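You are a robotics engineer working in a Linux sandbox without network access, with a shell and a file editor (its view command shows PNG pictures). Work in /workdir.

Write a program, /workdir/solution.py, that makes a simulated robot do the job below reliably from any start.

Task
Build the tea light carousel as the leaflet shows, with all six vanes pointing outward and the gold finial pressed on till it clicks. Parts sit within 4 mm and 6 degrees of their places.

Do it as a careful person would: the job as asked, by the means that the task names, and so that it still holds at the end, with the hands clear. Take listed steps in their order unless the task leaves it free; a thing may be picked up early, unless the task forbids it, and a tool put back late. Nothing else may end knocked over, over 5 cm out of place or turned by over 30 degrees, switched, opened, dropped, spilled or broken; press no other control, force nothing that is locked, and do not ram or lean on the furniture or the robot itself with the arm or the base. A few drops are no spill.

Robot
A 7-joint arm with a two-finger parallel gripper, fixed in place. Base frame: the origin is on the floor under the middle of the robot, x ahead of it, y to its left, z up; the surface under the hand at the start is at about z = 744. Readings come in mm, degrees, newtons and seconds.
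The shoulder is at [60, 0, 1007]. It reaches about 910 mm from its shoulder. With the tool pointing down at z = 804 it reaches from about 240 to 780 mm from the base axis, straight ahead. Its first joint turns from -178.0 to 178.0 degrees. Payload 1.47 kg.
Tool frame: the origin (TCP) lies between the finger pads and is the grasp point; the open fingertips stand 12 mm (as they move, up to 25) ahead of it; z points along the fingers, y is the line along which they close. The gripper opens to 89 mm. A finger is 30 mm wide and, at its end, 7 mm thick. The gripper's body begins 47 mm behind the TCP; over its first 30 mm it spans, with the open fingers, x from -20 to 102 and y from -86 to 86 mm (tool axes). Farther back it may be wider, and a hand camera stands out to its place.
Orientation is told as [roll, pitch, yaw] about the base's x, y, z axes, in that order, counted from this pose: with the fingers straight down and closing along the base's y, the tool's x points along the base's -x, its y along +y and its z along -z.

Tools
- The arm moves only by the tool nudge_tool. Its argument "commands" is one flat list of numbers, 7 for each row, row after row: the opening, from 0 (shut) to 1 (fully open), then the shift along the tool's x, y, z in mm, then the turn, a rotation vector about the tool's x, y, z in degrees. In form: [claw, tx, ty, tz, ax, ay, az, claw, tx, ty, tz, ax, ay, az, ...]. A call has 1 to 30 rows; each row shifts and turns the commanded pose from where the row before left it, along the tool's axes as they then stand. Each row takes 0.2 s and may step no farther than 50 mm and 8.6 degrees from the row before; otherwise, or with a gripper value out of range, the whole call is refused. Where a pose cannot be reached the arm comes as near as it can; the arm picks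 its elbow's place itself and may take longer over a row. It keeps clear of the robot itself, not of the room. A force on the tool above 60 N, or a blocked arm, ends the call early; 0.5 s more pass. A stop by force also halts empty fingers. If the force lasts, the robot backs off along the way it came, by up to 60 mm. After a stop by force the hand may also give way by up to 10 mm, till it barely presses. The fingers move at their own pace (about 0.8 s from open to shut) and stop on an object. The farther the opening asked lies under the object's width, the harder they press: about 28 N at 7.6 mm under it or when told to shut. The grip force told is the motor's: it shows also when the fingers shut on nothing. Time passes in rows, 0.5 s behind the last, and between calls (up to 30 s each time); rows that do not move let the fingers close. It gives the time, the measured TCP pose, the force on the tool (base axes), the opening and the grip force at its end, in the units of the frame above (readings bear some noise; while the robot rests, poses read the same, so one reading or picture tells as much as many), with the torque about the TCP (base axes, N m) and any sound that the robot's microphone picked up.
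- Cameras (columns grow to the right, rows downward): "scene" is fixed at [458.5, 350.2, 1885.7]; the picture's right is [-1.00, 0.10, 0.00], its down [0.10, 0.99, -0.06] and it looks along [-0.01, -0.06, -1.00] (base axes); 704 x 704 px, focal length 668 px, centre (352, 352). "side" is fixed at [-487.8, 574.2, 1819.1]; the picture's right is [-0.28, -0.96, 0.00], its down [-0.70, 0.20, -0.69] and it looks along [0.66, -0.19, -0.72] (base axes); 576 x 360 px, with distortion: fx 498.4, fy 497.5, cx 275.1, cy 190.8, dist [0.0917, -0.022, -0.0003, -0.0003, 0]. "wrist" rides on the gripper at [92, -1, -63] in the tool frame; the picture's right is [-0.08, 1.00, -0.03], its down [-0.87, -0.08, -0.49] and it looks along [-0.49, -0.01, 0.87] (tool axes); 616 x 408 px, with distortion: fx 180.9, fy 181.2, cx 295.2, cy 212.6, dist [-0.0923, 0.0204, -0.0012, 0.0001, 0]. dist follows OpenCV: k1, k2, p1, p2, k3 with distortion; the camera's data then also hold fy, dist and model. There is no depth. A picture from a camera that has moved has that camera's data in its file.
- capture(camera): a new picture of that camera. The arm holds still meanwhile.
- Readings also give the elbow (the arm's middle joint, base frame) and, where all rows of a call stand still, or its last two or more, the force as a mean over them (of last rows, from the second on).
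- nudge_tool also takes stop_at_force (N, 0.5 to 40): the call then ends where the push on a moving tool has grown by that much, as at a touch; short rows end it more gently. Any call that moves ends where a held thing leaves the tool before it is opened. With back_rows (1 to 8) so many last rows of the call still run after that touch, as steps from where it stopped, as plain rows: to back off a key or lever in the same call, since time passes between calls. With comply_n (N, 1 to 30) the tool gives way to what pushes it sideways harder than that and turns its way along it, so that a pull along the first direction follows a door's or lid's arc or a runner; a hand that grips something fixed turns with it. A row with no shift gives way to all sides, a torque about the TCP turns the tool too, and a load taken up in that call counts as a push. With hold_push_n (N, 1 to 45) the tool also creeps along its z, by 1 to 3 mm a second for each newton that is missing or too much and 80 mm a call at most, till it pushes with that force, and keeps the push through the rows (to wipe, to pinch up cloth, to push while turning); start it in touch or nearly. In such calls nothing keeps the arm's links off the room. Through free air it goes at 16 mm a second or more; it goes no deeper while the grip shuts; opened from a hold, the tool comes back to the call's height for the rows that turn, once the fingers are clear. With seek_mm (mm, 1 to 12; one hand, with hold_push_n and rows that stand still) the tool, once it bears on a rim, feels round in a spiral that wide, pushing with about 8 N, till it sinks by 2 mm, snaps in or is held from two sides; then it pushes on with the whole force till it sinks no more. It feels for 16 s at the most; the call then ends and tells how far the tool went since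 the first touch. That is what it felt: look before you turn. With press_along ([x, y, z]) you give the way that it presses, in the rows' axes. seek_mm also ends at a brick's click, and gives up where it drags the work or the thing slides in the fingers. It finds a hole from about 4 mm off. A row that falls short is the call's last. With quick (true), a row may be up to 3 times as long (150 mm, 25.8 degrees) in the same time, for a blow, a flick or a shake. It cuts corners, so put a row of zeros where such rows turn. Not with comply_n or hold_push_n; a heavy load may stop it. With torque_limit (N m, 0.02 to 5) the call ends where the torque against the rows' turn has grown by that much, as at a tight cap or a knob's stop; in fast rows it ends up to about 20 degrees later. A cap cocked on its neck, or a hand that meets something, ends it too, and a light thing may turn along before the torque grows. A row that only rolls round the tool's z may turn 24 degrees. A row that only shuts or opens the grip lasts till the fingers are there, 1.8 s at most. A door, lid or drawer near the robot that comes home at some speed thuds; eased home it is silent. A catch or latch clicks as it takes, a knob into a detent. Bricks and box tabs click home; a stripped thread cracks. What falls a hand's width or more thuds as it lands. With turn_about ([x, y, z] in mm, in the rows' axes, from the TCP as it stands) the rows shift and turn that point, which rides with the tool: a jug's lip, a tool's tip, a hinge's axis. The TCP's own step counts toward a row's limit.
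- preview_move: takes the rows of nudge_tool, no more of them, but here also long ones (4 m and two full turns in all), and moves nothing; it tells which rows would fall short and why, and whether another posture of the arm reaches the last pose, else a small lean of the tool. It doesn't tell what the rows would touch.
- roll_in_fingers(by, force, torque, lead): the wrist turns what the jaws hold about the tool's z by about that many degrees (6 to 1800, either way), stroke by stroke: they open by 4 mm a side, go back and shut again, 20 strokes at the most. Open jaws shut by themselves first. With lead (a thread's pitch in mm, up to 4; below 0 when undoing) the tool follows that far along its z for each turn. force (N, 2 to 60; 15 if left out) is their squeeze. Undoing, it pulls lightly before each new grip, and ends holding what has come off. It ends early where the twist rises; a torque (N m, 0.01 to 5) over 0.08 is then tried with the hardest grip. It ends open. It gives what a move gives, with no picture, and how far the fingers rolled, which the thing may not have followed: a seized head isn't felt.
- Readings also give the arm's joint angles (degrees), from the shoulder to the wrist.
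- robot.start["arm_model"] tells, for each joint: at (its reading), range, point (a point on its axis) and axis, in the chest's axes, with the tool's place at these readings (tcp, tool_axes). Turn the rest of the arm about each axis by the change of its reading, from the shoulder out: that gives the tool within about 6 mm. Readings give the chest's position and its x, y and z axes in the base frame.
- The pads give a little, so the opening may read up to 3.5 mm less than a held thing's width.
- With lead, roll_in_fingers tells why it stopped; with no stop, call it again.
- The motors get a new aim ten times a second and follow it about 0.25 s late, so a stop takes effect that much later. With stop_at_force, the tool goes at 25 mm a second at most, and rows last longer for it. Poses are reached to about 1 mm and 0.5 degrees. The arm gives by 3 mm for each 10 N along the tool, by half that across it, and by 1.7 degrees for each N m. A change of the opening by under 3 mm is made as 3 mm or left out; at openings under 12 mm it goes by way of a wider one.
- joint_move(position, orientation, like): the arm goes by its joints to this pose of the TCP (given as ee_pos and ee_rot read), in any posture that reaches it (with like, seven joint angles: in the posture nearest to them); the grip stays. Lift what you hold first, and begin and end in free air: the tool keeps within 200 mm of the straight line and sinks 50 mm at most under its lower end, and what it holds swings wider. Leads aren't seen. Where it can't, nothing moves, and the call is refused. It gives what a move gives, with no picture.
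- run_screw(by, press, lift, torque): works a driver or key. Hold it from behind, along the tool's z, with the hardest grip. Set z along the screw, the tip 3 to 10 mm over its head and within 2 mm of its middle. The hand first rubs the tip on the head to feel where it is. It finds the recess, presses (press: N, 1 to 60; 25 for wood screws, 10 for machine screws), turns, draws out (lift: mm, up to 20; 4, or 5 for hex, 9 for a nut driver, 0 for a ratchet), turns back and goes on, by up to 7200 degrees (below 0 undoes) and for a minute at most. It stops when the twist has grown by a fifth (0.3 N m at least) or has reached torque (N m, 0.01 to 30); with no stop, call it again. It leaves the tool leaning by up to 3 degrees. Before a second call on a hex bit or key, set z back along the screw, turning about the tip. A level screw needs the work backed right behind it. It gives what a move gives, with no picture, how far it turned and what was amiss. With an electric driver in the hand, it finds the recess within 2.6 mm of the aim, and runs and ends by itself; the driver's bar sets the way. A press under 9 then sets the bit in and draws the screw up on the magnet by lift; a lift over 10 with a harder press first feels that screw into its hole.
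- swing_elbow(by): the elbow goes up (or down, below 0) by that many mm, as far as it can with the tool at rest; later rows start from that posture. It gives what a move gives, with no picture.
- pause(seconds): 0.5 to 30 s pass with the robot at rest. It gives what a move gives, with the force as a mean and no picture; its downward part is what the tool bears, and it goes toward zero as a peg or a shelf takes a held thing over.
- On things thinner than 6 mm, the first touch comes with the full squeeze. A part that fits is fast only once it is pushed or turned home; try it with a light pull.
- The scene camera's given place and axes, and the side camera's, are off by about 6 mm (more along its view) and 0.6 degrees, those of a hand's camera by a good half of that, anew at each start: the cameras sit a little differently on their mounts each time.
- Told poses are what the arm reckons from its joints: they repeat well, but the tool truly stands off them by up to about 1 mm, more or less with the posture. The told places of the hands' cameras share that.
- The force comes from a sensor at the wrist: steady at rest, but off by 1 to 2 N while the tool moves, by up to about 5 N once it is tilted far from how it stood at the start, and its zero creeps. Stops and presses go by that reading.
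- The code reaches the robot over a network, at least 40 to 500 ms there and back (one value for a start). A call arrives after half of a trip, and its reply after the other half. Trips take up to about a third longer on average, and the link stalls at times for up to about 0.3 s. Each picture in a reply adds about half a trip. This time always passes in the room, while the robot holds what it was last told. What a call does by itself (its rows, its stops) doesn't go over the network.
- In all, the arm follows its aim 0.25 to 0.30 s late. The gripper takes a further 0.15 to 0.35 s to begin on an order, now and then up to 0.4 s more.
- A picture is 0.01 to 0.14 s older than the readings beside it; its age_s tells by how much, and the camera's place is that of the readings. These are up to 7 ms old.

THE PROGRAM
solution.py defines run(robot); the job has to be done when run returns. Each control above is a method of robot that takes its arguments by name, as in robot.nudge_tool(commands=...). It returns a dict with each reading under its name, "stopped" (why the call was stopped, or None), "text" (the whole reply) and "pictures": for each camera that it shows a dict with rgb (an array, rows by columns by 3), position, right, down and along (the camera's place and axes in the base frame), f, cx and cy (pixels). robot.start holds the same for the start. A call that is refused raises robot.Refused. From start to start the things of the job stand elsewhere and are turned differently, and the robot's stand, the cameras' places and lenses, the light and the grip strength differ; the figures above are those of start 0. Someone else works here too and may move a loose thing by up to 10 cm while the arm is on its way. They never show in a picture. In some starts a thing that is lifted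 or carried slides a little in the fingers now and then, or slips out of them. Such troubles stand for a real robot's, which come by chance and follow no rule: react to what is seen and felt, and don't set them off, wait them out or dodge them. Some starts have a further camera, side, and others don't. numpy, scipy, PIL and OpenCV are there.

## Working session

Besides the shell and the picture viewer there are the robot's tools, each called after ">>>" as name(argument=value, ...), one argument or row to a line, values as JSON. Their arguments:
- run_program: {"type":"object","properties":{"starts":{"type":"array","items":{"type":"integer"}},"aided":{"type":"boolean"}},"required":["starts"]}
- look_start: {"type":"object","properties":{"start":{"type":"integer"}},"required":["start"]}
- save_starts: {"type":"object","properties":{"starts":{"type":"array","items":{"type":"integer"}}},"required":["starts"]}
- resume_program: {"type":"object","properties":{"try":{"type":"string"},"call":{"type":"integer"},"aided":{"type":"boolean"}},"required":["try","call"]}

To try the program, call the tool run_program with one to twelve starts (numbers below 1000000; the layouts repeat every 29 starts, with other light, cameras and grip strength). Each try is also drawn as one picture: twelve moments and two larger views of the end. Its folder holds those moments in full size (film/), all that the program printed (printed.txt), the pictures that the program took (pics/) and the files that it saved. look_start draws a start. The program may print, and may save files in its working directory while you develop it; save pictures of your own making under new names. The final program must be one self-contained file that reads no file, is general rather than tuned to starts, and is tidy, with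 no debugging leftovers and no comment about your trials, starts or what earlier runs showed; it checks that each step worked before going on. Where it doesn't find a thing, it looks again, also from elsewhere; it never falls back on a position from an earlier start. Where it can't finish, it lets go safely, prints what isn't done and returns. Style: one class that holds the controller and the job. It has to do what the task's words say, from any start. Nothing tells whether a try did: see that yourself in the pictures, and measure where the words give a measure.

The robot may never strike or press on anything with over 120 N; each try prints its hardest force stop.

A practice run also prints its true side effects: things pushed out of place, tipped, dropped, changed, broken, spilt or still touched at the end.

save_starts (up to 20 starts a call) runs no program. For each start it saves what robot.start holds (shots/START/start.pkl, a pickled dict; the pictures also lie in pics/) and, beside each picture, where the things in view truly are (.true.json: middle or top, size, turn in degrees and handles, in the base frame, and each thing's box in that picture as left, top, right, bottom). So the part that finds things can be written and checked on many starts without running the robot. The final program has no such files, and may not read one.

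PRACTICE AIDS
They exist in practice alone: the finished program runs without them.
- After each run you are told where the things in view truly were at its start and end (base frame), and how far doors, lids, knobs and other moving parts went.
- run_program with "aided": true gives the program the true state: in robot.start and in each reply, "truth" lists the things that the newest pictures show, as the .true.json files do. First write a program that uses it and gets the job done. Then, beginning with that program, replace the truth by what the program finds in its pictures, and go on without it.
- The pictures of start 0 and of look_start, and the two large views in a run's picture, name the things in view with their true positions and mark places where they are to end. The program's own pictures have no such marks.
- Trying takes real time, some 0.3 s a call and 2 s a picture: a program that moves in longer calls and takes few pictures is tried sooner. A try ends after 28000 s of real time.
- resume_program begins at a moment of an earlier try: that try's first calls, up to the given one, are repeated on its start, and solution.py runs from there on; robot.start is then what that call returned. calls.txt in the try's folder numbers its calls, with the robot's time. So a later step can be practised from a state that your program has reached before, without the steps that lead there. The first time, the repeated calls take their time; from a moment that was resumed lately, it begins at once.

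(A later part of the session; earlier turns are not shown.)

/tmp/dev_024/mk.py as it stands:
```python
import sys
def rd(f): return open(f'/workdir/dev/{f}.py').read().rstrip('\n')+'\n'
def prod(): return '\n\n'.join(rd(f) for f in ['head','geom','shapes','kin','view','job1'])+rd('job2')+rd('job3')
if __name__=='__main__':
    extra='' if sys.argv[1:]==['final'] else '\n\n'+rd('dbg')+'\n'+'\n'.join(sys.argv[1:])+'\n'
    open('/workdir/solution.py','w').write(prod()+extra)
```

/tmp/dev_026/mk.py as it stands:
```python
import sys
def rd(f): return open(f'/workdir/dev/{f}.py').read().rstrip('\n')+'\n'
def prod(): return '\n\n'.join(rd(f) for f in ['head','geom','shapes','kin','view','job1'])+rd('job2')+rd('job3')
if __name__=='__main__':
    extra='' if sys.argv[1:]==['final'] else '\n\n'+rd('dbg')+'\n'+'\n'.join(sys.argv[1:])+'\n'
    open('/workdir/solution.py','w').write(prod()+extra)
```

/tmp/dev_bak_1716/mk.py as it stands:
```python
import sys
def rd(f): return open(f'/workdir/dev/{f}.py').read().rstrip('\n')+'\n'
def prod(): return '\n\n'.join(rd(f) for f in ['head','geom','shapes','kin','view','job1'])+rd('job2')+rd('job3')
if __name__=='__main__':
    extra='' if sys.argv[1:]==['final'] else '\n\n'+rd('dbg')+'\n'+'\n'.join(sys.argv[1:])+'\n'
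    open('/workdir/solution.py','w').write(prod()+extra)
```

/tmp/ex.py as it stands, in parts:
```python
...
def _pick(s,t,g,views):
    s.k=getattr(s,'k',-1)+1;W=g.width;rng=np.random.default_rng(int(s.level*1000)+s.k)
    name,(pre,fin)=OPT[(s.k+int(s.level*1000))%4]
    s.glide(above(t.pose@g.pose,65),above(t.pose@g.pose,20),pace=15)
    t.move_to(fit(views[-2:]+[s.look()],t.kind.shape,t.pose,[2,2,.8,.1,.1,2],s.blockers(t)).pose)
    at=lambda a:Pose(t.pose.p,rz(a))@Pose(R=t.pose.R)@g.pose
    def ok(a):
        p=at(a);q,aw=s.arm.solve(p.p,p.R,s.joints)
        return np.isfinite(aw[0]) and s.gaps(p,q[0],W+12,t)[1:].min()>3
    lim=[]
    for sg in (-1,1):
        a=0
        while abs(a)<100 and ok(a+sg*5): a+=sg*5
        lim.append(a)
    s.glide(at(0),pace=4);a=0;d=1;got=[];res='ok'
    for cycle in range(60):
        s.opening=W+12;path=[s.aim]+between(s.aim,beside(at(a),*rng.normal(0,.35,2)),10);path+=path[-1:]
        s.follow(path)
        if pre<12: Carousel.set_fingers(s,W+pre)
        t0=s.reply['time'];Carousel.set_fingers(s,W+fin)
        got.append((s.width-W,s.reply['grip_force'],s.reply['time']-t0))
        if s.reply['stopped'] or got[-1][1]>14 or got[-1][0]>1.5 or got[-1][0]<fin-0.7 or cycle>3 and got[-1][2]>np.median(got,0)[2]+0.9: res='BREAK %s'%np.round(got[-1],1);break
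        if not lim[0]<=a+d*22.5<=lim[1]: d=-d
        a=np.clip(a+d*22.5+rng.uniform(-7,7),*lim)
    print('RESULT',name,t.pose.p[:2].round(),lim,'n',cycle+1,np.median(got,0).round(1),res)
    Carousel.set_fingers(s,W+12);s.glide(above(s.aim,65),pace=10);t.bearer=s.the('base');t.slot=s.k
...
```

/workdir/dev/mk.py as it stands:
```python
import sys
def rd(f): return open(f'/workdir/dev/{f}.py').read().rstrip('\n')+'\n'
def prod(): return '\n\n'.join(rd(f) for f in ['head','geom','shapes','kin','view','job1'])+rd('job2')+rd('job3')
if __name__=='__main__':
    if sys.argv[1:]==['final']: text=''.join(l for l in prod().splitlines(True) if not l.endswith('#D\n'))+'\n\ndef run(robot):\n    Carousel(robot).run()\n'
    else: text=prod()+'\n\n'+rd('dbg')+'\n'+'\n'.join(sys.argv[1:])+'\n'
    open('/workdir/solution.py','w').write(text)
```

>>> run_program(
  starts=[33,63,45,48,58,37,40,41,42,43,44,46],
)

```text
start 33: the program ran to its end; ended at 1124 s after 659 calls; force stops 0; side effects: carousel light1 broken; carousel light2 broken; picture: runs/032_start33/film.png
truly, at the start (base frame, mm): carousel base middle [595.0, 297.0, 755.0], turned -50.0 degrees; tea light middle [708.0, 19.0, 738.0], turned 155.0 degrees; tea light middle [301.0, 267.0, 738.0], turned 11.0 degrees; tea light middle [781.0, -103.0, 738.0], turned 23.0 degrees; tea light middle [371.0, 223.0, 738.0], turned 124.0 degrees; carousel spindle middle [642.0, 141.0, 837.0], turned -31.0 degrees; turntable middle [270.0, 366.0, 744.0], turned -26.0 degrees; fir tree middle [778.0, 188.0, 759.0], turned 85.0 degrees; fir tree middle [494.0, -21.0, 759.0], turned -60.0 degrees; fir tree middle [584.0, -18.0, 759.0], turned -98.0 degrees; fir tree middle [416.0, 75.0, 759.0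], turned -173.0 degrees; vane hub middle [434.0, 263.0, 738.0], turned 150.0 degrees; wooden vane middle [407.0, 637.0, 737.0], turned 73.0 degrees; wooden vane middle [122.0, 578.0, 738.0], turned -69.0 degrees; wooden vane middle [271.0, 752.0, 737.0], turned 71.0 degrees; wooden vane middle [236.0, 504.0, 737.0], turned 35.0 degrees
truly, at the end (base frame, mm): carousel base middle [595.0, 297.0, 755.0], turned -50.0 degrees; tea light middle [709.0, 18.0, 738.0], turned 154.0 degrees; tea light middle [302.0, 266.0, 738.0], turned 9.0 degrees; tea light middle [781.0, -104.0, 738.0], turned 24.0 degrees; tea light middle [372.0, 224.0, 738.0], turned 125.0 degrees; carousel spindle middle [642.0, 141.0, 837.0], turned -31.0 degrees; turntable middle [270.0, 366.0, 744.0], turned -26.0 degrees; fir tree middle [778.0, 188.0, 759.0], turned 85.0 degrees; fir tree middle [494.0, -21.0, 759.0], turned -60.0 degrees; fir tree middle [584.0, -18.0, 759.0], turned -98.0 degrees; fir tree middle [416.0, 75.0, 759.0], turned -173.0 degrees; vane hub middle [434.0, 263.0, 738.0], turned 150.0 degrees; wooden vane middle [407.0, 637.0, 737.0], turned 73.0 degrees; wooden vane middle [122.0, 578.0, 738.0], turned -69.0 degrees; wooden vane middle [271.0, 752.0, 737.0], turned 71.0 degrees; wooden vane middle [236.0, 504.0, 737.0], turned 35.0 degrees

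start 63: the program ran to its end; ended at 1448 s after 729 calls; force stops 0; side effects: carousel light2 broken; picture: runs/032_start63/film.png
truly, at the start (base frame, mm): carousel base middle [479.0, 1.0, 762.0], turned -70.0 degrees; tea light middle [541.0, -387.0, 745.0], turned 139.0 degrees; tea light middle [395.0, -184.0, 745.0], turned -102.0 degrees; tea light middle [409.0, -313.0, 745.0], turned -158.0 degrees; tea light middle [311.0, 407.0, 745.0], turned -44.0 degrees; carousel spindle middle [611.0, -230.0, 844.0], turned 111.0 degrees; turntable middle [353.0, 203.0, 751.0], turned -81.0 degrees; fir tree middle [439.0, -194.0, 766.0], turned -98.0 degrees; fir tree middle [300.0, -166.0, 766.0], turned -160.0 degrees; fir tree middle [349.0, -375.0, 766.0], turned 113.0 degrees; fir tree middle [636.0, -46.0, 766.0], turned 126.0 degrees; vane hub middle [631.0, -452.0, 745.0], turned 167.0 degrees; wooden vane middle [477.0, 534.0, 744.0], turned 146.0 degrees; wooden vane middle [500.0, 373.0, 764.0], turned 8.0 degrees; wooden vane middle [508.0, 321.0, 764.0], turned 8.0 degrees; wooden vane middle [261.0, 268.0, 744.0], turned -94.0 degrees
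truly, at the end (base frame, mm): carousel base middle [479.0, 1.0, 762.0], turned -70.0 degrees; tea light middle [540.0, -387.0, 745.0], turned 139.0 degrees; tea light middle [396.0, -184.0, 745.0], turned -101.0 degrees; tea light middle [409.0, -312.0, 745.0], turned -156.0 degrees; tea light middle [311.0, 407.0, 745.0], turned -44.0 degrees; carousel spindle middle [611.0, -230.0, 844.0], turned 111.0 degrees; turntable middle [353.0, 203.0, 751.0], turned -81.0 degrees; fir tree middle [439.0, -194.0, 766.0], turned -98.0 degrees; fir tree middle [300.0, -166.0, 766.0], turned -160.0 degrees; fir tree middle [349.0, -375.0, 766.0], turned 113.0 degrees; fir tree middle [636.0, -46.0, 766.0], turned 126.0 degrees; vane hub middle [631.0, -452.0, 745.0], turned 167.0 degrees; wooden vane middle [477.0, 534.0, 744.0], turned 146.0 degrees; wooden vane middle [500.0, 373.0, 764.0], turned 8.0 degrees; wooden vane middle [508.0, 321.0, 764.0], turned 8.0 degrees; wooden vane middle [261.0, 268.0, 744.0], turned -94.0 degrees

start 45: the program ran to its end; ended at 874 s after 432 calls; force stops 0; side effects: none; picture: runs/032_start45/film.png
truly, at the start (base frame, mm): carousel base middle [419.0, 192.0, 768.0], turned -96.0 degrees; tea light middle [549.0, -286.0, 752.0], turned -97.0 degrees; tea light middle [538.0, -92.0, 752.0], turned 157.0 degrees; tea light middle [235.0, 260.0, 752.0], turned -47.0 degrees; tea light middle [603.0, 145.0, 752.0], turned 152.0 degrees; carousel spindle middle [499.0, 47.0, 848.0], turned 163.0 degrees; turntable middle [245.0, 377.0, 758.0], turned 176.0 degrees; fir tree middle [339.0, -73.0, 772.0], turned 169.0 degrees; fir tree middle [760.0, -137.0, 772.0], turned -174.0 degrees; fir tree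 middle [276.0, -2.0, 772.0], turned -50.0 degrees; fir tree middle [458.0, -224.0, 772.0], turned -46.0 degrees; vane hub middle [471.0, -104.0, 752.0], turned -51.0 degrees; wooden vane middle [675.0, 477.0, 751.0], turned -24.0 degrees; wooden vane middle [521.0, 581.0, 751.0], turned 71.0 degrees; wooden vane middle [328.0, 715.0, 751.0], turned 112.0 degrees; wooden vane middle [446.0, 439.0, 770.0], turned 7.0 degrees
truly, at the end (base frame, mm): carousel base middle [419.0, 192.0, 768.0], turned -96.0 degrees; tea light middle [549.0, -286.0, 752.0], turned -97.0 degrees; tea light middle [540.0, -93.0, 752.0], turned 156.0 degrees; tea light middle [235.0, 260.0, 752.0], turned -46.0 degrees; tea light middle [604.0, 146.0, 752.0], turned 151.0 degrees; carousel spindle middle [499.0, 47.0, 848.0], turned 163.0 degrees; turntable middle [245.0, 377.0, 758.0], turned 176.0 degrees; fir tree middle [339.0, -73.0, 772.0], turned 169.0 degrees; fir tree middle [760.0, -137.0, 772.0], turned -174.0 degrees; fir tree middle [276.0, -2.0, 772.0], turned -50.0 degrees; fir tree middle [458.0, -224.0, 772.0], turned -46.0 degrees; vane hub middle [471.0, -104.0, 752.0], turned -51.0 degrees; wooden vane middle [675.0, 477.0, 751.0], turned -24.0 degrees; wooden vane middle [521.0, 581.0, 751.0], turned 71.0 degrees; wooden vane middle [328.0, 715.0, 751.0], turned 112.0 degrees; wooden vane middle [446.0, 439.0, 770.0], turned 7.0 degrees

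start 48: the program ran to its end; ended at 479 s after 257 calls; force stops 0; side effects: none; picture: runs/032_start48/film.png
truly, at the start (base frame, mm): carousel base middle [393.0, 145.0, 772.0], turned 48.0 degrees; tea light middle [357.0, -167.0, 756.0], turned -28.0 degrees; tea light middle [506.0, -188.0, 756.0], turned 107.0 degrees; tea light middle [678.0, -107.0, 756.0], turned -96.0 degrees; tea light middle [358.0, 657.0, 756.0], turned 77.0 degrees; carousel spindle middle [586.0, -41.0, 852.0], turned 111.0 degrees; turntable middle [329.0, 337.0, 762.0], turned -52.0 degrees; fir tree middle [485.0, -123.0, 776.0], turned 3.0 degrees; fir tree middle [741.0, -110.0, 776.0], turned -153.0 degrees; fir tree middle [516.0, -9.0, 776.0], turned -22.0 degrees; fir tree middle [664.0, 119.0, 776.0], turned 146.0 degrees; vane hub middle [340.0, -65.0, 756.0], turned -90.0 degrees; wooden vane middle [259.0, 536.0, 755.0], turned 62.0 degrees; wooden vane middle [543.0, 651.0, 755.0], turned 83.0 degrees; wooden vane middle [281.0, 426.0, 755.0], turned 180.0 degrees; wooden vane middle [661.0, 489.0, 756.0], turned -50.0 degrees
truly, at the end (base frame, mm): carousel base middle [393.0, 145.0, 772.0], turned 48.0 degrees; tea light middle [358.0, -166.0, 756.0], turned -28.0 degrees; tea light middle [507.0, -188.0, 756.0], turned 107.0 degrees; tea light middle [678.0, -107.0, 756.0], turned -96.0 degrees; tea light middle [358.0, 657.0, 756.0], turned 77.0 degrees; carousel spindle middle [586.0, -41.0, 852.0], turned 111.0 degrees; turntable middle [329.0, 337.0, 762.0], turned -52.0 degrees; fir tree middle [485.0, -123.0, 776.0], turned 3.0 degrees; fir tree middle [741.0, -110.0, 776.0], turned -153.0 degrees; fir tree middle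 [516.0, -9.0, 776.0], turned -22.0 degrees; fir tree middle [664.0, 119.0, 776.0], turned 146.0 degrees; vane hub middle [340.0, -65.0, 756.0], turned -90.0 degrees; wooden vane middle [259.0, 536.0, 755.0], turned 62.0 degrees; wooden vane middle [543.0, 651.0, 755.0], turned 83.0 degrees; wooden vane middle [281.0, 426.0, 755.0], turned 180.0 degrees; wooden vane middle [661.0, 489.0, 756.0], turned -50.0 degrees

start 58: the program ran to its end; ended at 896 s after 548 calls; force stops 0; side effects: carousel light2 broken; picture: runs/032_start58/film.png
truly, at the start (base frame, mm): carousel base middle [442.0, 252.0, 768.0], turned -61.0 degrees; tea light middle [382.0, 38.0, 752.0], turned -78.0 degrees; tea light middle [493.0, 11.0, 752.0], turned -113.0 degrees; tea light middle [734.0, -77.0, 752.0], turned -41.0 degrees; tea light middle [640.0, 216.0, 752.0], turned -46.0 degrees; carousel spindle middle [532.0, 98.0, 849.0], turned -13.0 degrees; turntable middle [290.0, 362.0, 758.0], turned -31.0 degrees; fir tree middle [746.0, 195.0, 772.0], turned -70.0 degrees; fir tree middle [799.0, 241.0, 772.0], turned 22.0 degrees; fir tree middle [677.0, 71.0, 772.0], turned -96.0 degrees; fir tree middle [592.0, -26.0, 772.0], turned -133.0 degrees; vane hub middle [148.0, 638.0, 752.0], turned 43.0 degrees; wooden vane middle [241.0, 437.0, 751.0], turned -143.0 degrees; wooden vane middle [137.0, 470.0, 751.0], turned -120.0 degrees; wooden vane middle [581.0, 313.0, 751.0], turned -66.0 degrees; wooden vane middle [371.0, 523.0, 770.0], turned 52.0 degrees
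truly, at the end (base frame, mm): carousel base middle [442.0, 252.0, 768.0], turned -61.0 degrees; tea light middle [382.0, 36.0, 752.0], turned -80.0 degrees; tea light middle [492.0, 10.0, 752.0], turned -114.0 degrees; tea light middle [734.0, -77.0, 752.0], turned -36.0 degrees; tea light middle [640.0, 216.0, 752.0], turned -46.0 degrees; carousel spindle middle [532.0, 98.0, 849.0], turned -13.0 degrees; turntable middle [290.0, 362.0, 758.0], turned -31.0 degrees; fir tree middle [746.0, 195.0, 772.0], turned -70.0 degrees; fir tree middle [799.0, 241.0, 772.0], turned 22.0 degrees; fir tree middle [677.0, 71.0, 772.0], turned -96.0 degrees; fir tree middle [592.0, -26.0, 772.0], turned -133.0 degrees; vane hub middle [148.0, 638.0, 752.0], turned 43.0 degrees; wooden vane middle [241.0, 437.0, 751.0], turned -143.0 degrees; wooden vane middle [137.0, 470.0, 751.0], turned -120.0 degrees; wooden vane middle [581.0, 313.0, 751.0], turned -66.0 degrees; wooden vane middle [371.0, 523.0, 770.0], turned 52.0 degrees

start 37: the program ran to its end; ended at 461 s after 269 calls; force stops 0; side effects: none; picture: runs/032_start37/film.png
truly, at the start (base frame, mm): carousel base middle [424.0, 284.0, 756.0], turned -33.0 degrees; tea light middle [671.0, 124.0, 739.0], turned -40.0 degrees; tea light middle [638.0, -99.0, 739.0], turned -155.0 degrees; tea light middle [439.0, 23.0, 739.0], turned 180.0 degrees; tea light middle [519.0, 125.0, 739.0], turned -12.0 degrees; carousel spindle middle [587.0, 186.0, 838.0], turned -78.0 degrees; turntable middle [206.0, 383.0, 745.0], turned -137.0 degrees; fir tree middle [684.0, 4.0, 760.0], turned -141.0 degrees; fir tree middle [657.0, 242.0, 760.0], turned 151.0 degrees; fir tree middle [501.0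, 70.0, 760.0], turned -110.0 degrees; fir tree middle [645.0, 318.0, 760.0], turned -124.0 degrees; vane hub middle [155.0, 566.0, 739.0], turned 112.0 degrees; wooden vane middle [212.0, 761.0, 738.0], turned -14.0 degrees; wooden vane middle [358.0, 615.0, 738.0], turned -143.0 degrees; wooden vane middle [86.0, 486.0, 738.0], turned -97.0 degrees; wooden vane middle [50.0, 696.0, 738.0], turned -56.0 degrees
truly, at the end (base frame, mm): carousel base middle [424.0, 284.0, 756.0], turned -33.0 degrees; tea light middle [670.0, 124.0, 739.0], turned -40.0 degrees; tea light middle [638.0, -99.0, 739.0], turned -155.0 degrees; tea light middle [439.0, 22.0, 739.0], turned 180.0 degrees; tea light middle [519.0, 125.0, 739.0], turned -14.0 degrees; carousel spindle middle [587.0, 186.0, 838.0], turned -78.0 degrees; turntable middle [206.0, 383.0, 745.0], turned -137.0 degrees; fir tree middle [684.0, 4.0, 760.0], turned -141.0 degrees; fir tree middle [657.0, 242.0, 760.0], turned 151.0 degrees; fir tree middle [501.0, 70.0, 760.0], turned -110.0 degrees; fir tree middle [645.0, 318.0, 760.0], turned -124.0 degrees; vane hub middle [155.0, 566.0, 739.0], turned 112.0 degrees; wooden vane middle [212.0, 761.0, 738.0], turned -14.0 degrees; wooden vane middle [358.0, 615.0, 738.0], turned -143.0 degrees; wooden vane middle [86.0, 486.0, 738.0], turned -97.0 degrees; wooden vane middle [50.0, 696.0, 738.0], turned -56.0 degrees

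start 40: the program ran to its end; ended at 1170 s after 722 calls; force stops 0; side effects: none; picture: runs/032_start40/film.png
truly, at the start (base frame, mm): carousel base middle [469.0, -152.0, 758.0], turned 5.0 degrees; tea light middle [314.0, -263.0, 742.0], turned 178.0 degrees; tea light middle [415.0, -377.0, 742.0], turned -108.0 degrees; tea light middle [522.0, -462.0, 742.0], turned 15.0 degrees; tea light middle [392.0, -302.0, 742.0], turned -74.0 degrees; carousel spindle middle [563.0, -336.0, 839.0], turned 158.0 degrees; turntable middle [350.0, 40.0, 747.0], turned 56.0 degrees; fir tree middle [619.0, -496.0, 762.0], turned 14.0 degrees; fir tree middle [309.0, -413.0, 762.0], turned -131.0 degrees; fir tree middle [349.0, -366.0, 762.0], turned 81.0 degrees; fir tree middle [640.0, -444.0, 762.0], turned -109.0 degrees; vane hub middle [324.0, 218.0, 742.0], turned 149.0 degrees; wooden vane middle [644.0, 263.0, 741.0], turned -22.0 degrees; wooden vane middle [346.0, 362.0, 742.0], turned 67.0 degrees; wooden vane middle [730.0, 172.0, 741.0], turned -27.0 degrees; wooden vane middle [540.0, 143.0, 760.0], turned -15.0 degrees
truly, at the end (base frame, mm): carousel base middle [469.0, -152.0, 758.0], turned 5.0 degrees; tea light middle [314.0, -263.0, 742.0], turned 177.0 degrees; tea light middle [415.0, -377.0, 742.0], turned -111.0 degrees; tea light middle [522.0, -462.0, 742.0], turned 16.0 degrees; tea light middle [393.0, -302.0, 742.0], turned -74.0 degrees; carousel spindle middle [563.0, -336.0, 839.0], turned 158.0 degrees; turntable middle [350.0, 40.0, 747.0], turned 56.0 degrees; fir tree middle [619.0, -496.0, 762.0], turned 14.0 degrees; fir tree middle [309.0, -413.0, 762.0], turned -131.0 degrees; fir tree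 middle [349.0, -366.0, 762.0], turned 81.0 degrees; fir tree middle [640.0, -444.0, 762.0], turned -109.0 degrees; vane hub middle [324.0, 218.0, 742.0], turned 149.0 degrees; wooden vane middle [644.0, 263.0, 741.0], turned -22.0 degrees; wooden vane middle [346.0, 362.0, 742.0], turned 67.0 degrees; wooden vane middle [730.0, 172.0, 741.0], turned -27.0 degrees; wooden vane middle [540.0, 143.0, 760.0], turned -15.0 degrees

start 41: the program ran to its end; ended at 704 s after 440 calls; force stops 0; side effects: none; picture: runs/032_start41/film.png
truly, at the start (base frame, mm): carousel base middle [497.0, -88.0, 764.0], turned 69.0 degrees; tea light middle [509.0, -431.0, 748.0], turned -102.0 degrees; tea light middle [460.0, -411.0, 748.0], turned -38.0 degrees; tea light middle [281.0, -229.0, 748.0], turned 42.0 degrees; tea light middle [416.0, 157.0, 748.0], turned 145.0 degrees; carousel spindle middle [489.0, -324.0, 846.0], turned -138.0 degrees; turntable middle [337.0, 102.0, 754.0], turned -179.0 degrees; fir tree middle [281.0, -443.0, 768.0], turned -65.0 degrees; fir tree middle [305.0, -396.0, 768.0], turned 37.0 degrees; fir tree middle [330.0, -286.0, 768.0], turned -166.0 degrees; fir tree middle [491.0, -254.0, 768.0], turned 174.0 degrees; vane hub middle [379.0, -593.0, 748.0], turned 153.0 degrees; wooden vane middle [587.0, 347.0, 747.0], turned 164.0 degrees; wooden vane middle [691.0, 77.0, 747.0], turned -44.0 degrees; wooden vane middle [353.0, 271.0, 747.0], turned 24.0 degrees; wooden vane middle [406.0, 360.0, 747.0], turned 151.0 degrees
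truly, at the end (base frame, mm): carousel base middle [497.0, -88.0, 764.0], turned 69.0 degrees; tea light middle [509.0, -430.0, 748.0], turned -103.0 degrees; tea light middle [460.0, -411.0, 748.0], turned -38.0 degrees; tea light middle [282.0, -229.0, 748.0], turned 43.0 degrees; tea light middle [417.0, 157.0, 748.0], turned 145.0 degrees; carousel spindle middle [489.0, -324.0, 846.0], turned -138.0 degrees; turntable middle [337.0, 102.0, 754.0], turned -179.0 degrees; fir tree middle [281.0, -443.0, 768.0], turned -65.0 degrees; fir tree middle [305.0, -396.0, 768.0], turned 37.0 degrees; fir tree middle [330.0, -286.0, 768.0], turned -166.0 degrees; fir tree middle [491.0, -254.0, 768.0], turned 174.0 degrees; vane hub middle [379.0, -593.0, 748.0], turned 153.0 degrees; wooden vane middle [587.0, 347.0, 747.0], turned 164.0 degrees; wooden vane middle [691.0, 77.0, 747.0], turned -44.0 degrees; wooden vane middle [353.0, 271.0, 747.0], turned 24.0 degrees; wooden vane middle [406.0, 360.0, 747.0], turned 151.0 degrees

start 42: the program ran to its end; ended at 1209 s after 737 calls; force stops 0; side effects: none; picture: runs/032_start42/film.png
truly, at the start (base frame, mm): carousel base middle [531.0, 353.0, 771.0], turned 45.0 degrees; tea light middle [764.0, -89.0, 755.0], turned 42.0 degrees; tea light middle [253.0, 456.0, 755.0], turned 98.0 degrees; tea light middle [706.0, 36.0, 755.0], turned 146.0 degrees; tea light middle [439.0, 182.0, 755.0], turned 135.0 degrees; carousel spindle middle [704.0, 236.0, 853.0], turned -100.0 degrees; turntable middle [279.0, 296.0, 760.0], turned 25.0 degrees; fir tree middle [476.0, 141.0, 775.0], turned -19.0 degrees; fir tree middle [656.0, 120.0, 775.0], turned -34.0 degrees; fir tree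 middle [650.0, 171.0, 775.0], turned 54.0 degrees; fir tree middle [832.0, 286.0, 775.0], turned 23.0 degrees; vane hub middle [571.0, 73.0, 755.0], turned 140.0 degrees; wooden vane middle [175.0, 716.0, 754.0], turned 36.0 degrees; wooden vane middle [465.0, 528.0, 754.0], turned -81.0 degrees; wooden vane middle [337.0, 633.0, 754.0], turned 163.0 degrees; wooden vane middle [176.0, 394.0, 754.0], turned -50.0 degrees
truly, at the end (base frame, mm): carousel base middle [531.0, 353.0, 771.0], turned 45.0 degrees; tea light middle [764.0, -89.0, 755.0], turned 43.0 degrees; tea light middle [252.0, 456.0, 755.0], turned 99.0 degrees; tea light middle [706.0, 35.0, 755.0], turned 146.0 degrees; tea light middle [439.0, 181.0, 755.0], turned 135.0 degrees; carousel spindle middle [704.0, 236.0, 853.0], turned -100.0 degrees; turntable middle [279.0, 296.0, 760.0], turned 25.0 degrees; fir tree middle [476.0, 141.0, 775.0], turned -19.0 degrees; fir tree middle [656.0, 120.0, 775.0], turned -34.0 degrees; fir tree middle [650.0, 171.0, 775.0], turned 54.0 degrees; fir tree middle [832.0, 286.0, 775.0], turned 23.0 degrees; vane hub middle [571.0, 73.0, 755.0], turned 140.0 degrees; wooden vane middle [175.0, 716.0, 754.0], turned 36.0 degrees; wooden vane middle [465.0, 528.0, 754.0], turned -81.0 degrees; wooden vane middle [337.0, 633.0, 754.0], turned 163.0 degrees; wooden vane middle [176.0, 394.0, 754.0], turned -50.0 degrees

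start 43: the program ran to its end; ended at 787 s after 432 calls; force stops 0; side effects: none; picture: runs/032_start43/film.png
truly, at the start (base frame, mm): carousel base middle [557.0, 183.0, 768.0], turned -54.0 degrees; tea light middle [251.0, 200.0, 751.0], turned 91.0 degrees; tea light middle [541.0, -197.0, 751.0], turned 144.0 degrees; tea light middle [702.0, -10.0, 751.0], turned 43.0 degrees; tea light middle [731.0, -59.0, 751.0], turned 0.0 degrees; carousel spindle middle [612.0, -48.0, 847.0], turned -31.0 degrees; turntable middle [348.0, 172.0, 757.0], turned -134.0 degrees; fir tree middle [609.0, -237.0, 771.0], turned -131.0 degrees; fir tree middle [669.0, -127.0, 771.0], turned 58.0 degrees; fir tree middle [653.0, 62.0, 771.0], turned 104.0 degrees; fir tree middle [819.0, -191.0, 771.0], turned 77.0 degrees; vane hub middle [513.0, -104.0, 751.0], turned 64.0 degrees; wooden vane middle [492.0, 461.0, 751.0], turned -51.0 degrees; wooden vane middle [418.0, 624.0, 751.0], turned -179.0 degrees; wooden vane middle [224.0, 338.0, 751.0], turned 125.0 degrees; wooden vane middle [417.0, 386.0, 769.0], turned 31.0 degrees
truly, at the end (base frame, mm): carousel base middle [557.0, 183.0, 768.0], turned -54.0 degrees; tea light middle [252.0, 200.0, 751.0], turned 91.0 degrees; tea light middle [541.0, -197.0, 751.0], turned 144.0 degrees; tea light middle [703.0, -10.0, 751.0], turned 41.0 degrees; tea light middle [732.0, -59.0, 751.0], turned 1.0 degrees; carousel spindle middle [612.0, -48.0, 847.0], turned -31.0 degrees; turntable middle [348.0, 172.0, 757.0], turned -134.0 degrees; fir tree middle [609.0, -237.0, 771.0], turned -131.0 degrees; fir tree middle [669.0, -127.0, 771.0], turned 58.0 degrees; fir tree middle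 [653.0, 62.0, 771.0], turned 104.0 degrees; fir tree middle [819.0, -191.0, 771.0], turned 77.0 degrees; vane hub middle [513.0, -104.0, 751.0], turned 64.0 degrees; wooden vane middle [492.0, 461.0, 751.0], turned -51.0 degrees; wooden vane middle [418.0, 624.0, 751.0], turned -179.0 degrees; wooden vane middle [224.0, 338.0, 751.0], turned 125.0 degrees; wooden vane middle [417.0, 386.0, 769.0], turned 31.0 degrees

start 44: the program ran to its end; ended at 1158 s after 727 calls; force stops 0; side effects: none; picture: runs/032_start44/film.png
truly, at the start (base frame, mm): carousel base middle [458.0, -161.0, 768.0], turned -96.0 degrees; tea light middle [517.0, -405.0, 752.0], turned 47.0 degrees; tea light middle [363.0, -484.0, 752.0], turned -179.0 degrees; tea light middle [264.0, -476.0, 752.0], turned -151.0 degrees; tea light middle [288.0, -598.0, 752.0], turned -44.0 degrees; carousel spindle middle [439.0, -361.0, 847.0], turned -127.0 degrees; turntable middle [395.0, 82.0, 757.0], turned -85.0 degrees; fir tree middle [617.0, -240.0, 771.0], turned 105.0 degrees; fir tree middle [368.0, -551.0, 771.0], turned -172.0 degrees; fir tree middle [272.0, -531.0, 771.0], turned 98.0 degrees; fir tree middle [413.0, -416.0, 771.0], turned -30.0 degrees; vane hub middle [269.0, -378.0, 752.0], turned 160.0 degrees; wooden vane middle [641.0, 188.0, 770.0], turned -22.0 degrees; wooden vane middle [643.0, 287.0, 751.0], turned 150.0 degrees; wooden vane middle [603.0, 94.0, 770.0], turned -22.0 degrees; wooden vane middle [648.0, -40.0, 751.0], turned 94.0 degrees
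truly, at the end (base frame, mm): carousel base middle [458.0, -161.0, 768.0], turned -96.0 degrees; tea light middle [516.0, -406.0, 752.0], turned 48.0 degrees; tea light middle [364.0, -483.0, 752.0], turned -176.0 degrees; tea light middle [263.0, -477.0, 752.0], turned -151.0 degrees; tea light middle [288.0, -600.0, 752.0], turned -46.0 degrees; carousel spindle middle [439.0, -361.0, 847.0], turned -127.0 degrees; turntable middle [395.0, 82.0, 757.0], turned -85.0 degrees; fir tree middle [617.0, -240.0, 771.0], turned 105.0 degrees; fir tree middle [368.0, -551.0, 771.0], turned -172.0 degrees; fir tree middle [272.0, -531.0, 771.0], turned 98.0 degrees; fir tree middle [413.0, -416.0, 771.0], turned -30.0 degrees; vane hub middle [269.0, -378.0, 752.0], turned 160.0 degrees; wooden vane middle [641.0, 188.0, 770.0], turned -22.0 degrees; wooden vane middle [643.0, 287.0, 751.0], turned 150.0 degrees; wooden vane middle [603.0, 94.0, 770.0], turned -22.0 degrees; wooden vane middle [648.0, -40.0, 751.0], turned 94.0 degrees

start 46: the program ran to its end; ended at 727 s after 448 calls; force stops 0; side effects: none; picture: runs/032_start46/film.png
truly, at the start (base frame, mm): carousel base middle [439.0, -73.0, 762.0], turned -97.0 degrees; tea light middle [240.0, -82.0, 745.0], turned 89.0 degrees; tea light middle [226.0, -180.0, 745.0], turned 36.0 degrees; tea light middle [277.0, -3.0, 745.0], turned -98.0 degrees; tea light middle [576.0, -396.0, 745.0], turned -5.0 degrees; carousel spindle middle [358.0, -231.0, 846.0], turned -70.0 degrees; turntable middle [379.0, 138.0, 751.0], turned -115.0 degrees; fir tree middle [234.0, -407.0, 767.0], turned -148.0 degrees; fir tree middle [590.0, -304.0, 767.0], turned -147.0 degrees;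 fir tree middle [428.0, -484.0, 767.0], turned -66.0 degrees; fir tree middle [460.0, -349.0, 767.0], turned 20.0 degrees; vane hub middle [281.0, 272.0, 745.0], turned 160.0 degrees; wooden vane middle [664.0, 309.0, 744.0], turned 116.0 degrees; wooden vane middle [627.0, 104.0, 744.0], turned 79.0 degrees; wooden vane middle [501.0, 421.0, 744.0], turned -43.0 degrees; wooden vane middle [360.0, 298.0, 744.0], turned 95.0 degrees
truly, at the end (base frame, mm): carousel base middle [439.0, -73.0, 762.0], turned -97.0 degrees; tea light middle [240.0, -82.0, 745.0], turned 89.0 degrees; tea light middle [227.0, -182.0, 745.0], turned 36.0 degrees; tea light middle [277.0, -3.0, 745.0], turned -98.0 degrees; tea light middle [577.0, -399.0, 745.0], turned -5.0 degrees; carousel spindle middle [358.0, -231.0, 846.0], turned -70.0 degrees; turntable middle [379.0, 138.0, 751.0], turned -115.0 degrees; fir tree middle [234.0, -407.0, 767.0], turned -148.0 degrees; fir tree middle [590.0, -304.0, 767.0], turned -147.0 degrees; fir tree middle [428.0, -484.0, 767.0], turned -66.0 degrees; fir tree middle [460.0, -349.0, 767.0], turned 20.0 degrees; vane hub middle [281.0, 272.0, 745.0], turned 160.0 degrees; wooden vane middle [664.0, 309.0, 744.0], turned 116.0 degrees; wooden vane middle [627.0, 104.0, 744.0], turned 79.0 degrees; wooden vane middle [501.0, 421.0, 744.0], turned -43.0 degrees; wooden vane middle [360.0, 298.0, 744.0], turned 95.0 degrees
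```

```bash
cd /workdir && for d in runs/032*; do grep -h RESULT $d/printed.txt | sed "s/RESULT/${d#*start}/" | tr -s ' '; done | sort -k2,2 -s
```

```text
33 A [ 780. -103.] [-60, 35] n 37 [-0.9 2.5 1.4] BREAK [-4.9 15.1 1.5]
37 A [519. 124.] [-20, 5] n 60 [-0.6 6.9 1.4] ok
40 A [ 392. -302.] [-100, 100] n 60 [-0.3 4.3 1.4] ok
41 A [ 281. -228.] [-100, 100] n 60 [-0.3 5.2 1.4] ok
42 A [764. -89.] [-65, 100] n 60 [-0.2 4. 1.3] ok
43 A [731. -59.] [-15, 65] n 60 [-0.2 4.8 1.6] ok
44 A [ 518. -405.] [-40, 100] n 60 [-0.2 3.9 1.3] ok
45 A [603. 146.] [-100, 100] n 60 [-0.5 6.1 1.8] ok
46 A [ 576. -396.] [-95, 100] n 60 [-0.5 5.1 1.4] ok
48 A [ 357. -166.] [-100, 100] n 60 [-0.3 6.9 1.6] ok
58 A [493. 11.] [-100, 100] n 60 [-0.6 6.5 1.4] ok
63 A [ 410. -312.] [-100, 100] n 60 [-2. 0.1 1.7] ok
33 B [302. 266.] [-95, 100] n 60 [-3.3 6.2 1.3] ok
37 B [638. -99.] [-100, 100] n 1 [-0.6 17. 2. ] BREAK [-0.6 17. 2. ]
40 B [ 314. -263.] [-100, 100] n 60 [-0.7 11.9 1.2] ok
41 B [416. 157.] [-100, 100] n 1 [-0.3 15.7 1.2] BREAK [-0.3 15.7 1.2]
42 B [439. 181.] [-75, 75] n 60 [-0.7 11.6 1.7] ok
43 B [252. 200.] [-95, 100] n 1 [-0.2 16.1 1.4] BREAK [-0.2 16.1 1.4]
44 B [ 289. -599.] [-100, 100] n 60 [-0.2 11.6 1.2] ok
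45 B [ 549. -286.] [-100, 100] n 1 [-0.5 16.2 1.9] BREAK [-0.5 16.2 1.9]
46 B [277. -3.] [-80, 95] n 3 [-0.8 13.6 1.3] BREAK [-0.8 14.9 1.3]
48 B [ 506. -188.] [-100, 100] n 1 [-0.3 21.3 1.9] BREAK [-0.3 21.3 1.9]
58 B [640. 216.] [-100, 100] n 1 [-2.2 15.7 1.9] BREAK [-2.2 15.7 1.9]
63 B [311. 407.] [-80, 100] n 60 [-2.9 7.6 1.6] ok
33 C [372. 223.] [-100, 100] n 60 [-2.8 7.2 1.8] ok
37 C [671. 124.] [-100, 100] n 1 [-0.6 17.2 2.3] BREAK [-0.6 17.2 2.3]
40 C [ 415. -377.] [-100, 100] n 60 [-0.3 13. 1.4] ok
41 C [ 460. -411.] [-35, 70] n 4 [-0.6 13.6 1.3] BREAK [-0.6 14.2 1.4]
42 C [253. 456.] [-100, 100] n 60 [-0.7 11.6 1.9] ok
43 C [ 542. -197.] [-100, 100] n 1 [-0.7 16. 1.4] BREAK [-0.7 16. 1.4]
44 C [ 264. -477.] [-65, 90] n 60 [-0.2 11.6 1.7] ok
45 C [235. 260.] [-90, 100] n 1 [-0.5 16.5 1.6] BREAK [-0.5 16.5 1.6]
46 C [239. -82.] [-50, 65] n 5 [-0.5 13.6 1.5] BREAK [-0.8 15.2 2. ]
48 C [ 678. -107.] [-100, 90] n 1 [-1.1 16.9 2.3] BREAK [-1.1 16.9 2.3]
58 C [734. -77.] [-100, 100] n 60 [-3.2 9.5 1.4] ok
63 C [ 541. -387.] [-100, 100] n 60 [-2.9 7.9 1.8] ok
33 D [708. 19.] [-100, 100] n 60 [-1.3 6.2 1.3] ok
37 D [439. 22.] [-100, 100] n 7 [-0.6 13.1 1.3] BREAK [-0.6 14.3 1.1]
40 D [ 521. -462.] [-90, 100] n 60 [-0.5 6.9 1.2] ok
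41 D [ 509. -430.] [-30, 35] n 60 [-0.3 8.1 1.2] ok
42 D [707. 36.] [-100, 100] n 60 [-0.7 7.8 1.2] ok
43 D [702. -10.] [-35, 50] n 60 [-0.2 8.4 1.4] ok
44 D [ 364. -484.] [-100, 100] n 60 [-0.2 7.3 1.2] ok
45 D [539. -92.] [-100, 100] n 60 [-0.5 10.5 1.6] ok
46 D [ 226. -181.] [-100, 25] n 60 [-0.5 8.2 1.2] ok
48 D [358. 658.] [-65, 30] n 1 [-0.3 14.6 1.7] BREAK [-0.3 14.6 1.7]
58 D [382. 38.] [-100, 100] n 60 [-0.9 11.4 1.2] ok
63 D [ 396. -184.] [-45, 50] n 60 [-0.9 7.6 1.6] ok
```

```bash
cd /workdir && sed -i "s/^OPT=.*/OPT=[('D',[1,-4])]*4/; s/got\[-1\]\[1\]>14/got[-1][1]>13/" /tmp/ex.py && python3 dev/mk.py "$(cat /tmp/ex.py)"
```

```text
(no output)
```

>>> run_program(
  starts=[33,63],
)

```text
start 33: the program ran to its end; ended at 1269 s after 788 calls; force stops 0; side effects: none; picture: runs/033_start33/film.png
truly, at the start (base frame, mm): carousel base middle [595.0, 297.0, 755.0], turned -50.0 degrees; tea light middle [708.0, 19.0, 738.0], turned 155.0 degrees; tea light middle [301.0, 267.0, 738.0], turned 11.0 degrees; tea light middle [781.0, -103.0, 738.0], turned 23.0 degrees; tea light middle [371.0, 223.0, 738.0], turned 124.0 degrees; carousel spindle middle [642.0, 141.0, 837.0], turned -31.0 degrees; turntable middle [270.0, 366.0, 744.0], turned -26.0 degrees; fir tree middle [778.0, 188.0, 759.0], turned 85.0 degrees; fir tree middle [494.0, -21.0, 759.0], turned -60.0 degrees; fir tree middle [584.0, -18.0, 759.0], turned -98.0 degrees; fir tree middle [416.0, 75.0, 759.0], turned -173.0 degrees; vane hub middle [434.0, 263.0, 738.0], turned 150.0 degrees; wooden vane middle [407.0, 637.0, 737.0], turned 73.0 degrees; wooden vane middle [122.0, 578.0, 738.0], turned -69.0 degrees; wooden vane middle [271.0, 752.0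, 737.0], turned 71.0 degrees; wooden vane middle [236.0, 504.0, 737.0], turned 35.0 degrees
truly, at the end (base frame, mm): carousel base middle [595.0, 297.0, 755.0], turned -50.0 degrees; tea light middle [709.0, 18.0, 738.0], turned 156.0 degrees; tea light middle [303.0, 265.0, 738.0], turned 10.0 degrees; tea light middle [781.0, -104.0, 738.0], turned 22.0 degrees; tea light middle [372.0, 223.0, 738.0], turned 123.0 degrees; carousel spindle middle [642.0, 141.0, 837.0], turned -31.0 degrees; turntable middle [270.0, 366.0, 744.0], turned -26.0 degrees; fir tree middle [778.0, 188.0, 759.0], turned 85.0 degrees; fir tree middle [494.0, -21.0, 759.0], turned -60.0 degrees; fir tree middle [584.0, -18.0, 759.0], turned -98.0 degrees; fir tree middle [416.0, 75.0, 759.0], turned -173.0 degrees; vane hub middle [434.0, 263.0, 738.0], turned 150.0 degrees; wooden vane middle [407.0, 637.0, 737.0], turned 73.0 degrees; wooden vane middle [122.0, 578.0, 738.0], turned -69.0 degrees; wooden vane middle [271.0, 752.0, 737.0], turned 71.0 degrees; wooden vane middle [236.0, 504.0, 737.0], turned 35.0 degrees

start 63: the program ran to its end; ended at 1493 s after 788 calls; force stops 0; side effects: none; picture: runs/033_start63/film.png
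truly, at the start (base frame, mm): carousel base middle [479.0, 1.0, 762.0], turned -70.0 degrees; tea light middle [541.0, -387.0, 745.0], turned 139.0 degrees; tea light middle [395.0, -184.0, 745.0], turned -102.0 degrees; tea light middle [409.0, -313.0, 745.0], turned -158.0 degrees; tea light middle [311.0, 407.0, 745.0], turned -44.0 degrees; carousel spindle middle [611.0, -230.0, 844.0], turned 111.0 degrees; turntable middle [353.0, 203.0, 751.0], turned -81.0 degrees; fir tree middle [439.0, -194.0, 766.0], turned -98.0 degrees; fir tree middle [300.0, -166.0, 766.0], turned -160.0 degrees; fir tree middle [349.0, -375.0, 766.0], turned 113.0 degrees; fir tree middle [636.0, -46.0, 766.0], turned 126.0 degrees; vane hub middle [631.0, -452.0, 745.0], turned 167.0 degrees; wooden vane middle [477.0, 534.0, 744.0], turned 146.0 degrees; wooden vane middle [500.0, 373.0, 764.0], turned 8.0 degrees; wooden vane middle [508.0, 321.0, 764.0], turned 8.0 degrees; wooden vane middle [261.0, 268.0, 744.0], turned -94.0 degrees
truly, at the end (base frame, mm): carousel base middle [488.0, -58.0, 762.0], turned -70.0 degrees; tea light middle [541.0, -386.0, 745.0], turned 139.0 degrees; tea light middle [396.0, -185.0, 745.0], turned -103.0 degrees; tea light middle [409.0, -314.0, 745.0], turned -158.0 degrees; tea light middle [312.0, 407.0, 745.0], turned -44.0 degrees; carousel spindle middle [611.0, -230.0, 844.0], turned 111.0 degrees; turntable middle [353.0, 203.0, 751.0], turned -81.0 degrees; fir tree middle [439.0, -194.0, 766.0], turned -98.0 degrees; fir tree middle [300.0, -166.0, 766.0], turned -160.0 degrees; fir tree middle [349.0, -375.0, 766.0], turned 113.0 degrees; fir tree middle [636.0, -46.0, 766.0], turned 126.0 degrees; vane hub middle [631.0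, -452.0, 745.0], turned 167.0 degrees; wooden vane middle [477.0, 534.0, 744.0], turned 146.0 degrees; wooden vane middle [500.0, 373.0, 764.0], turned 8.0 degrees; wooden vane middle [508.0, 321.0, 764.0], turned 8.0 degrees; wooden vane middle [261.0, 268.0, 744.0], turned -94.0 degrees
```

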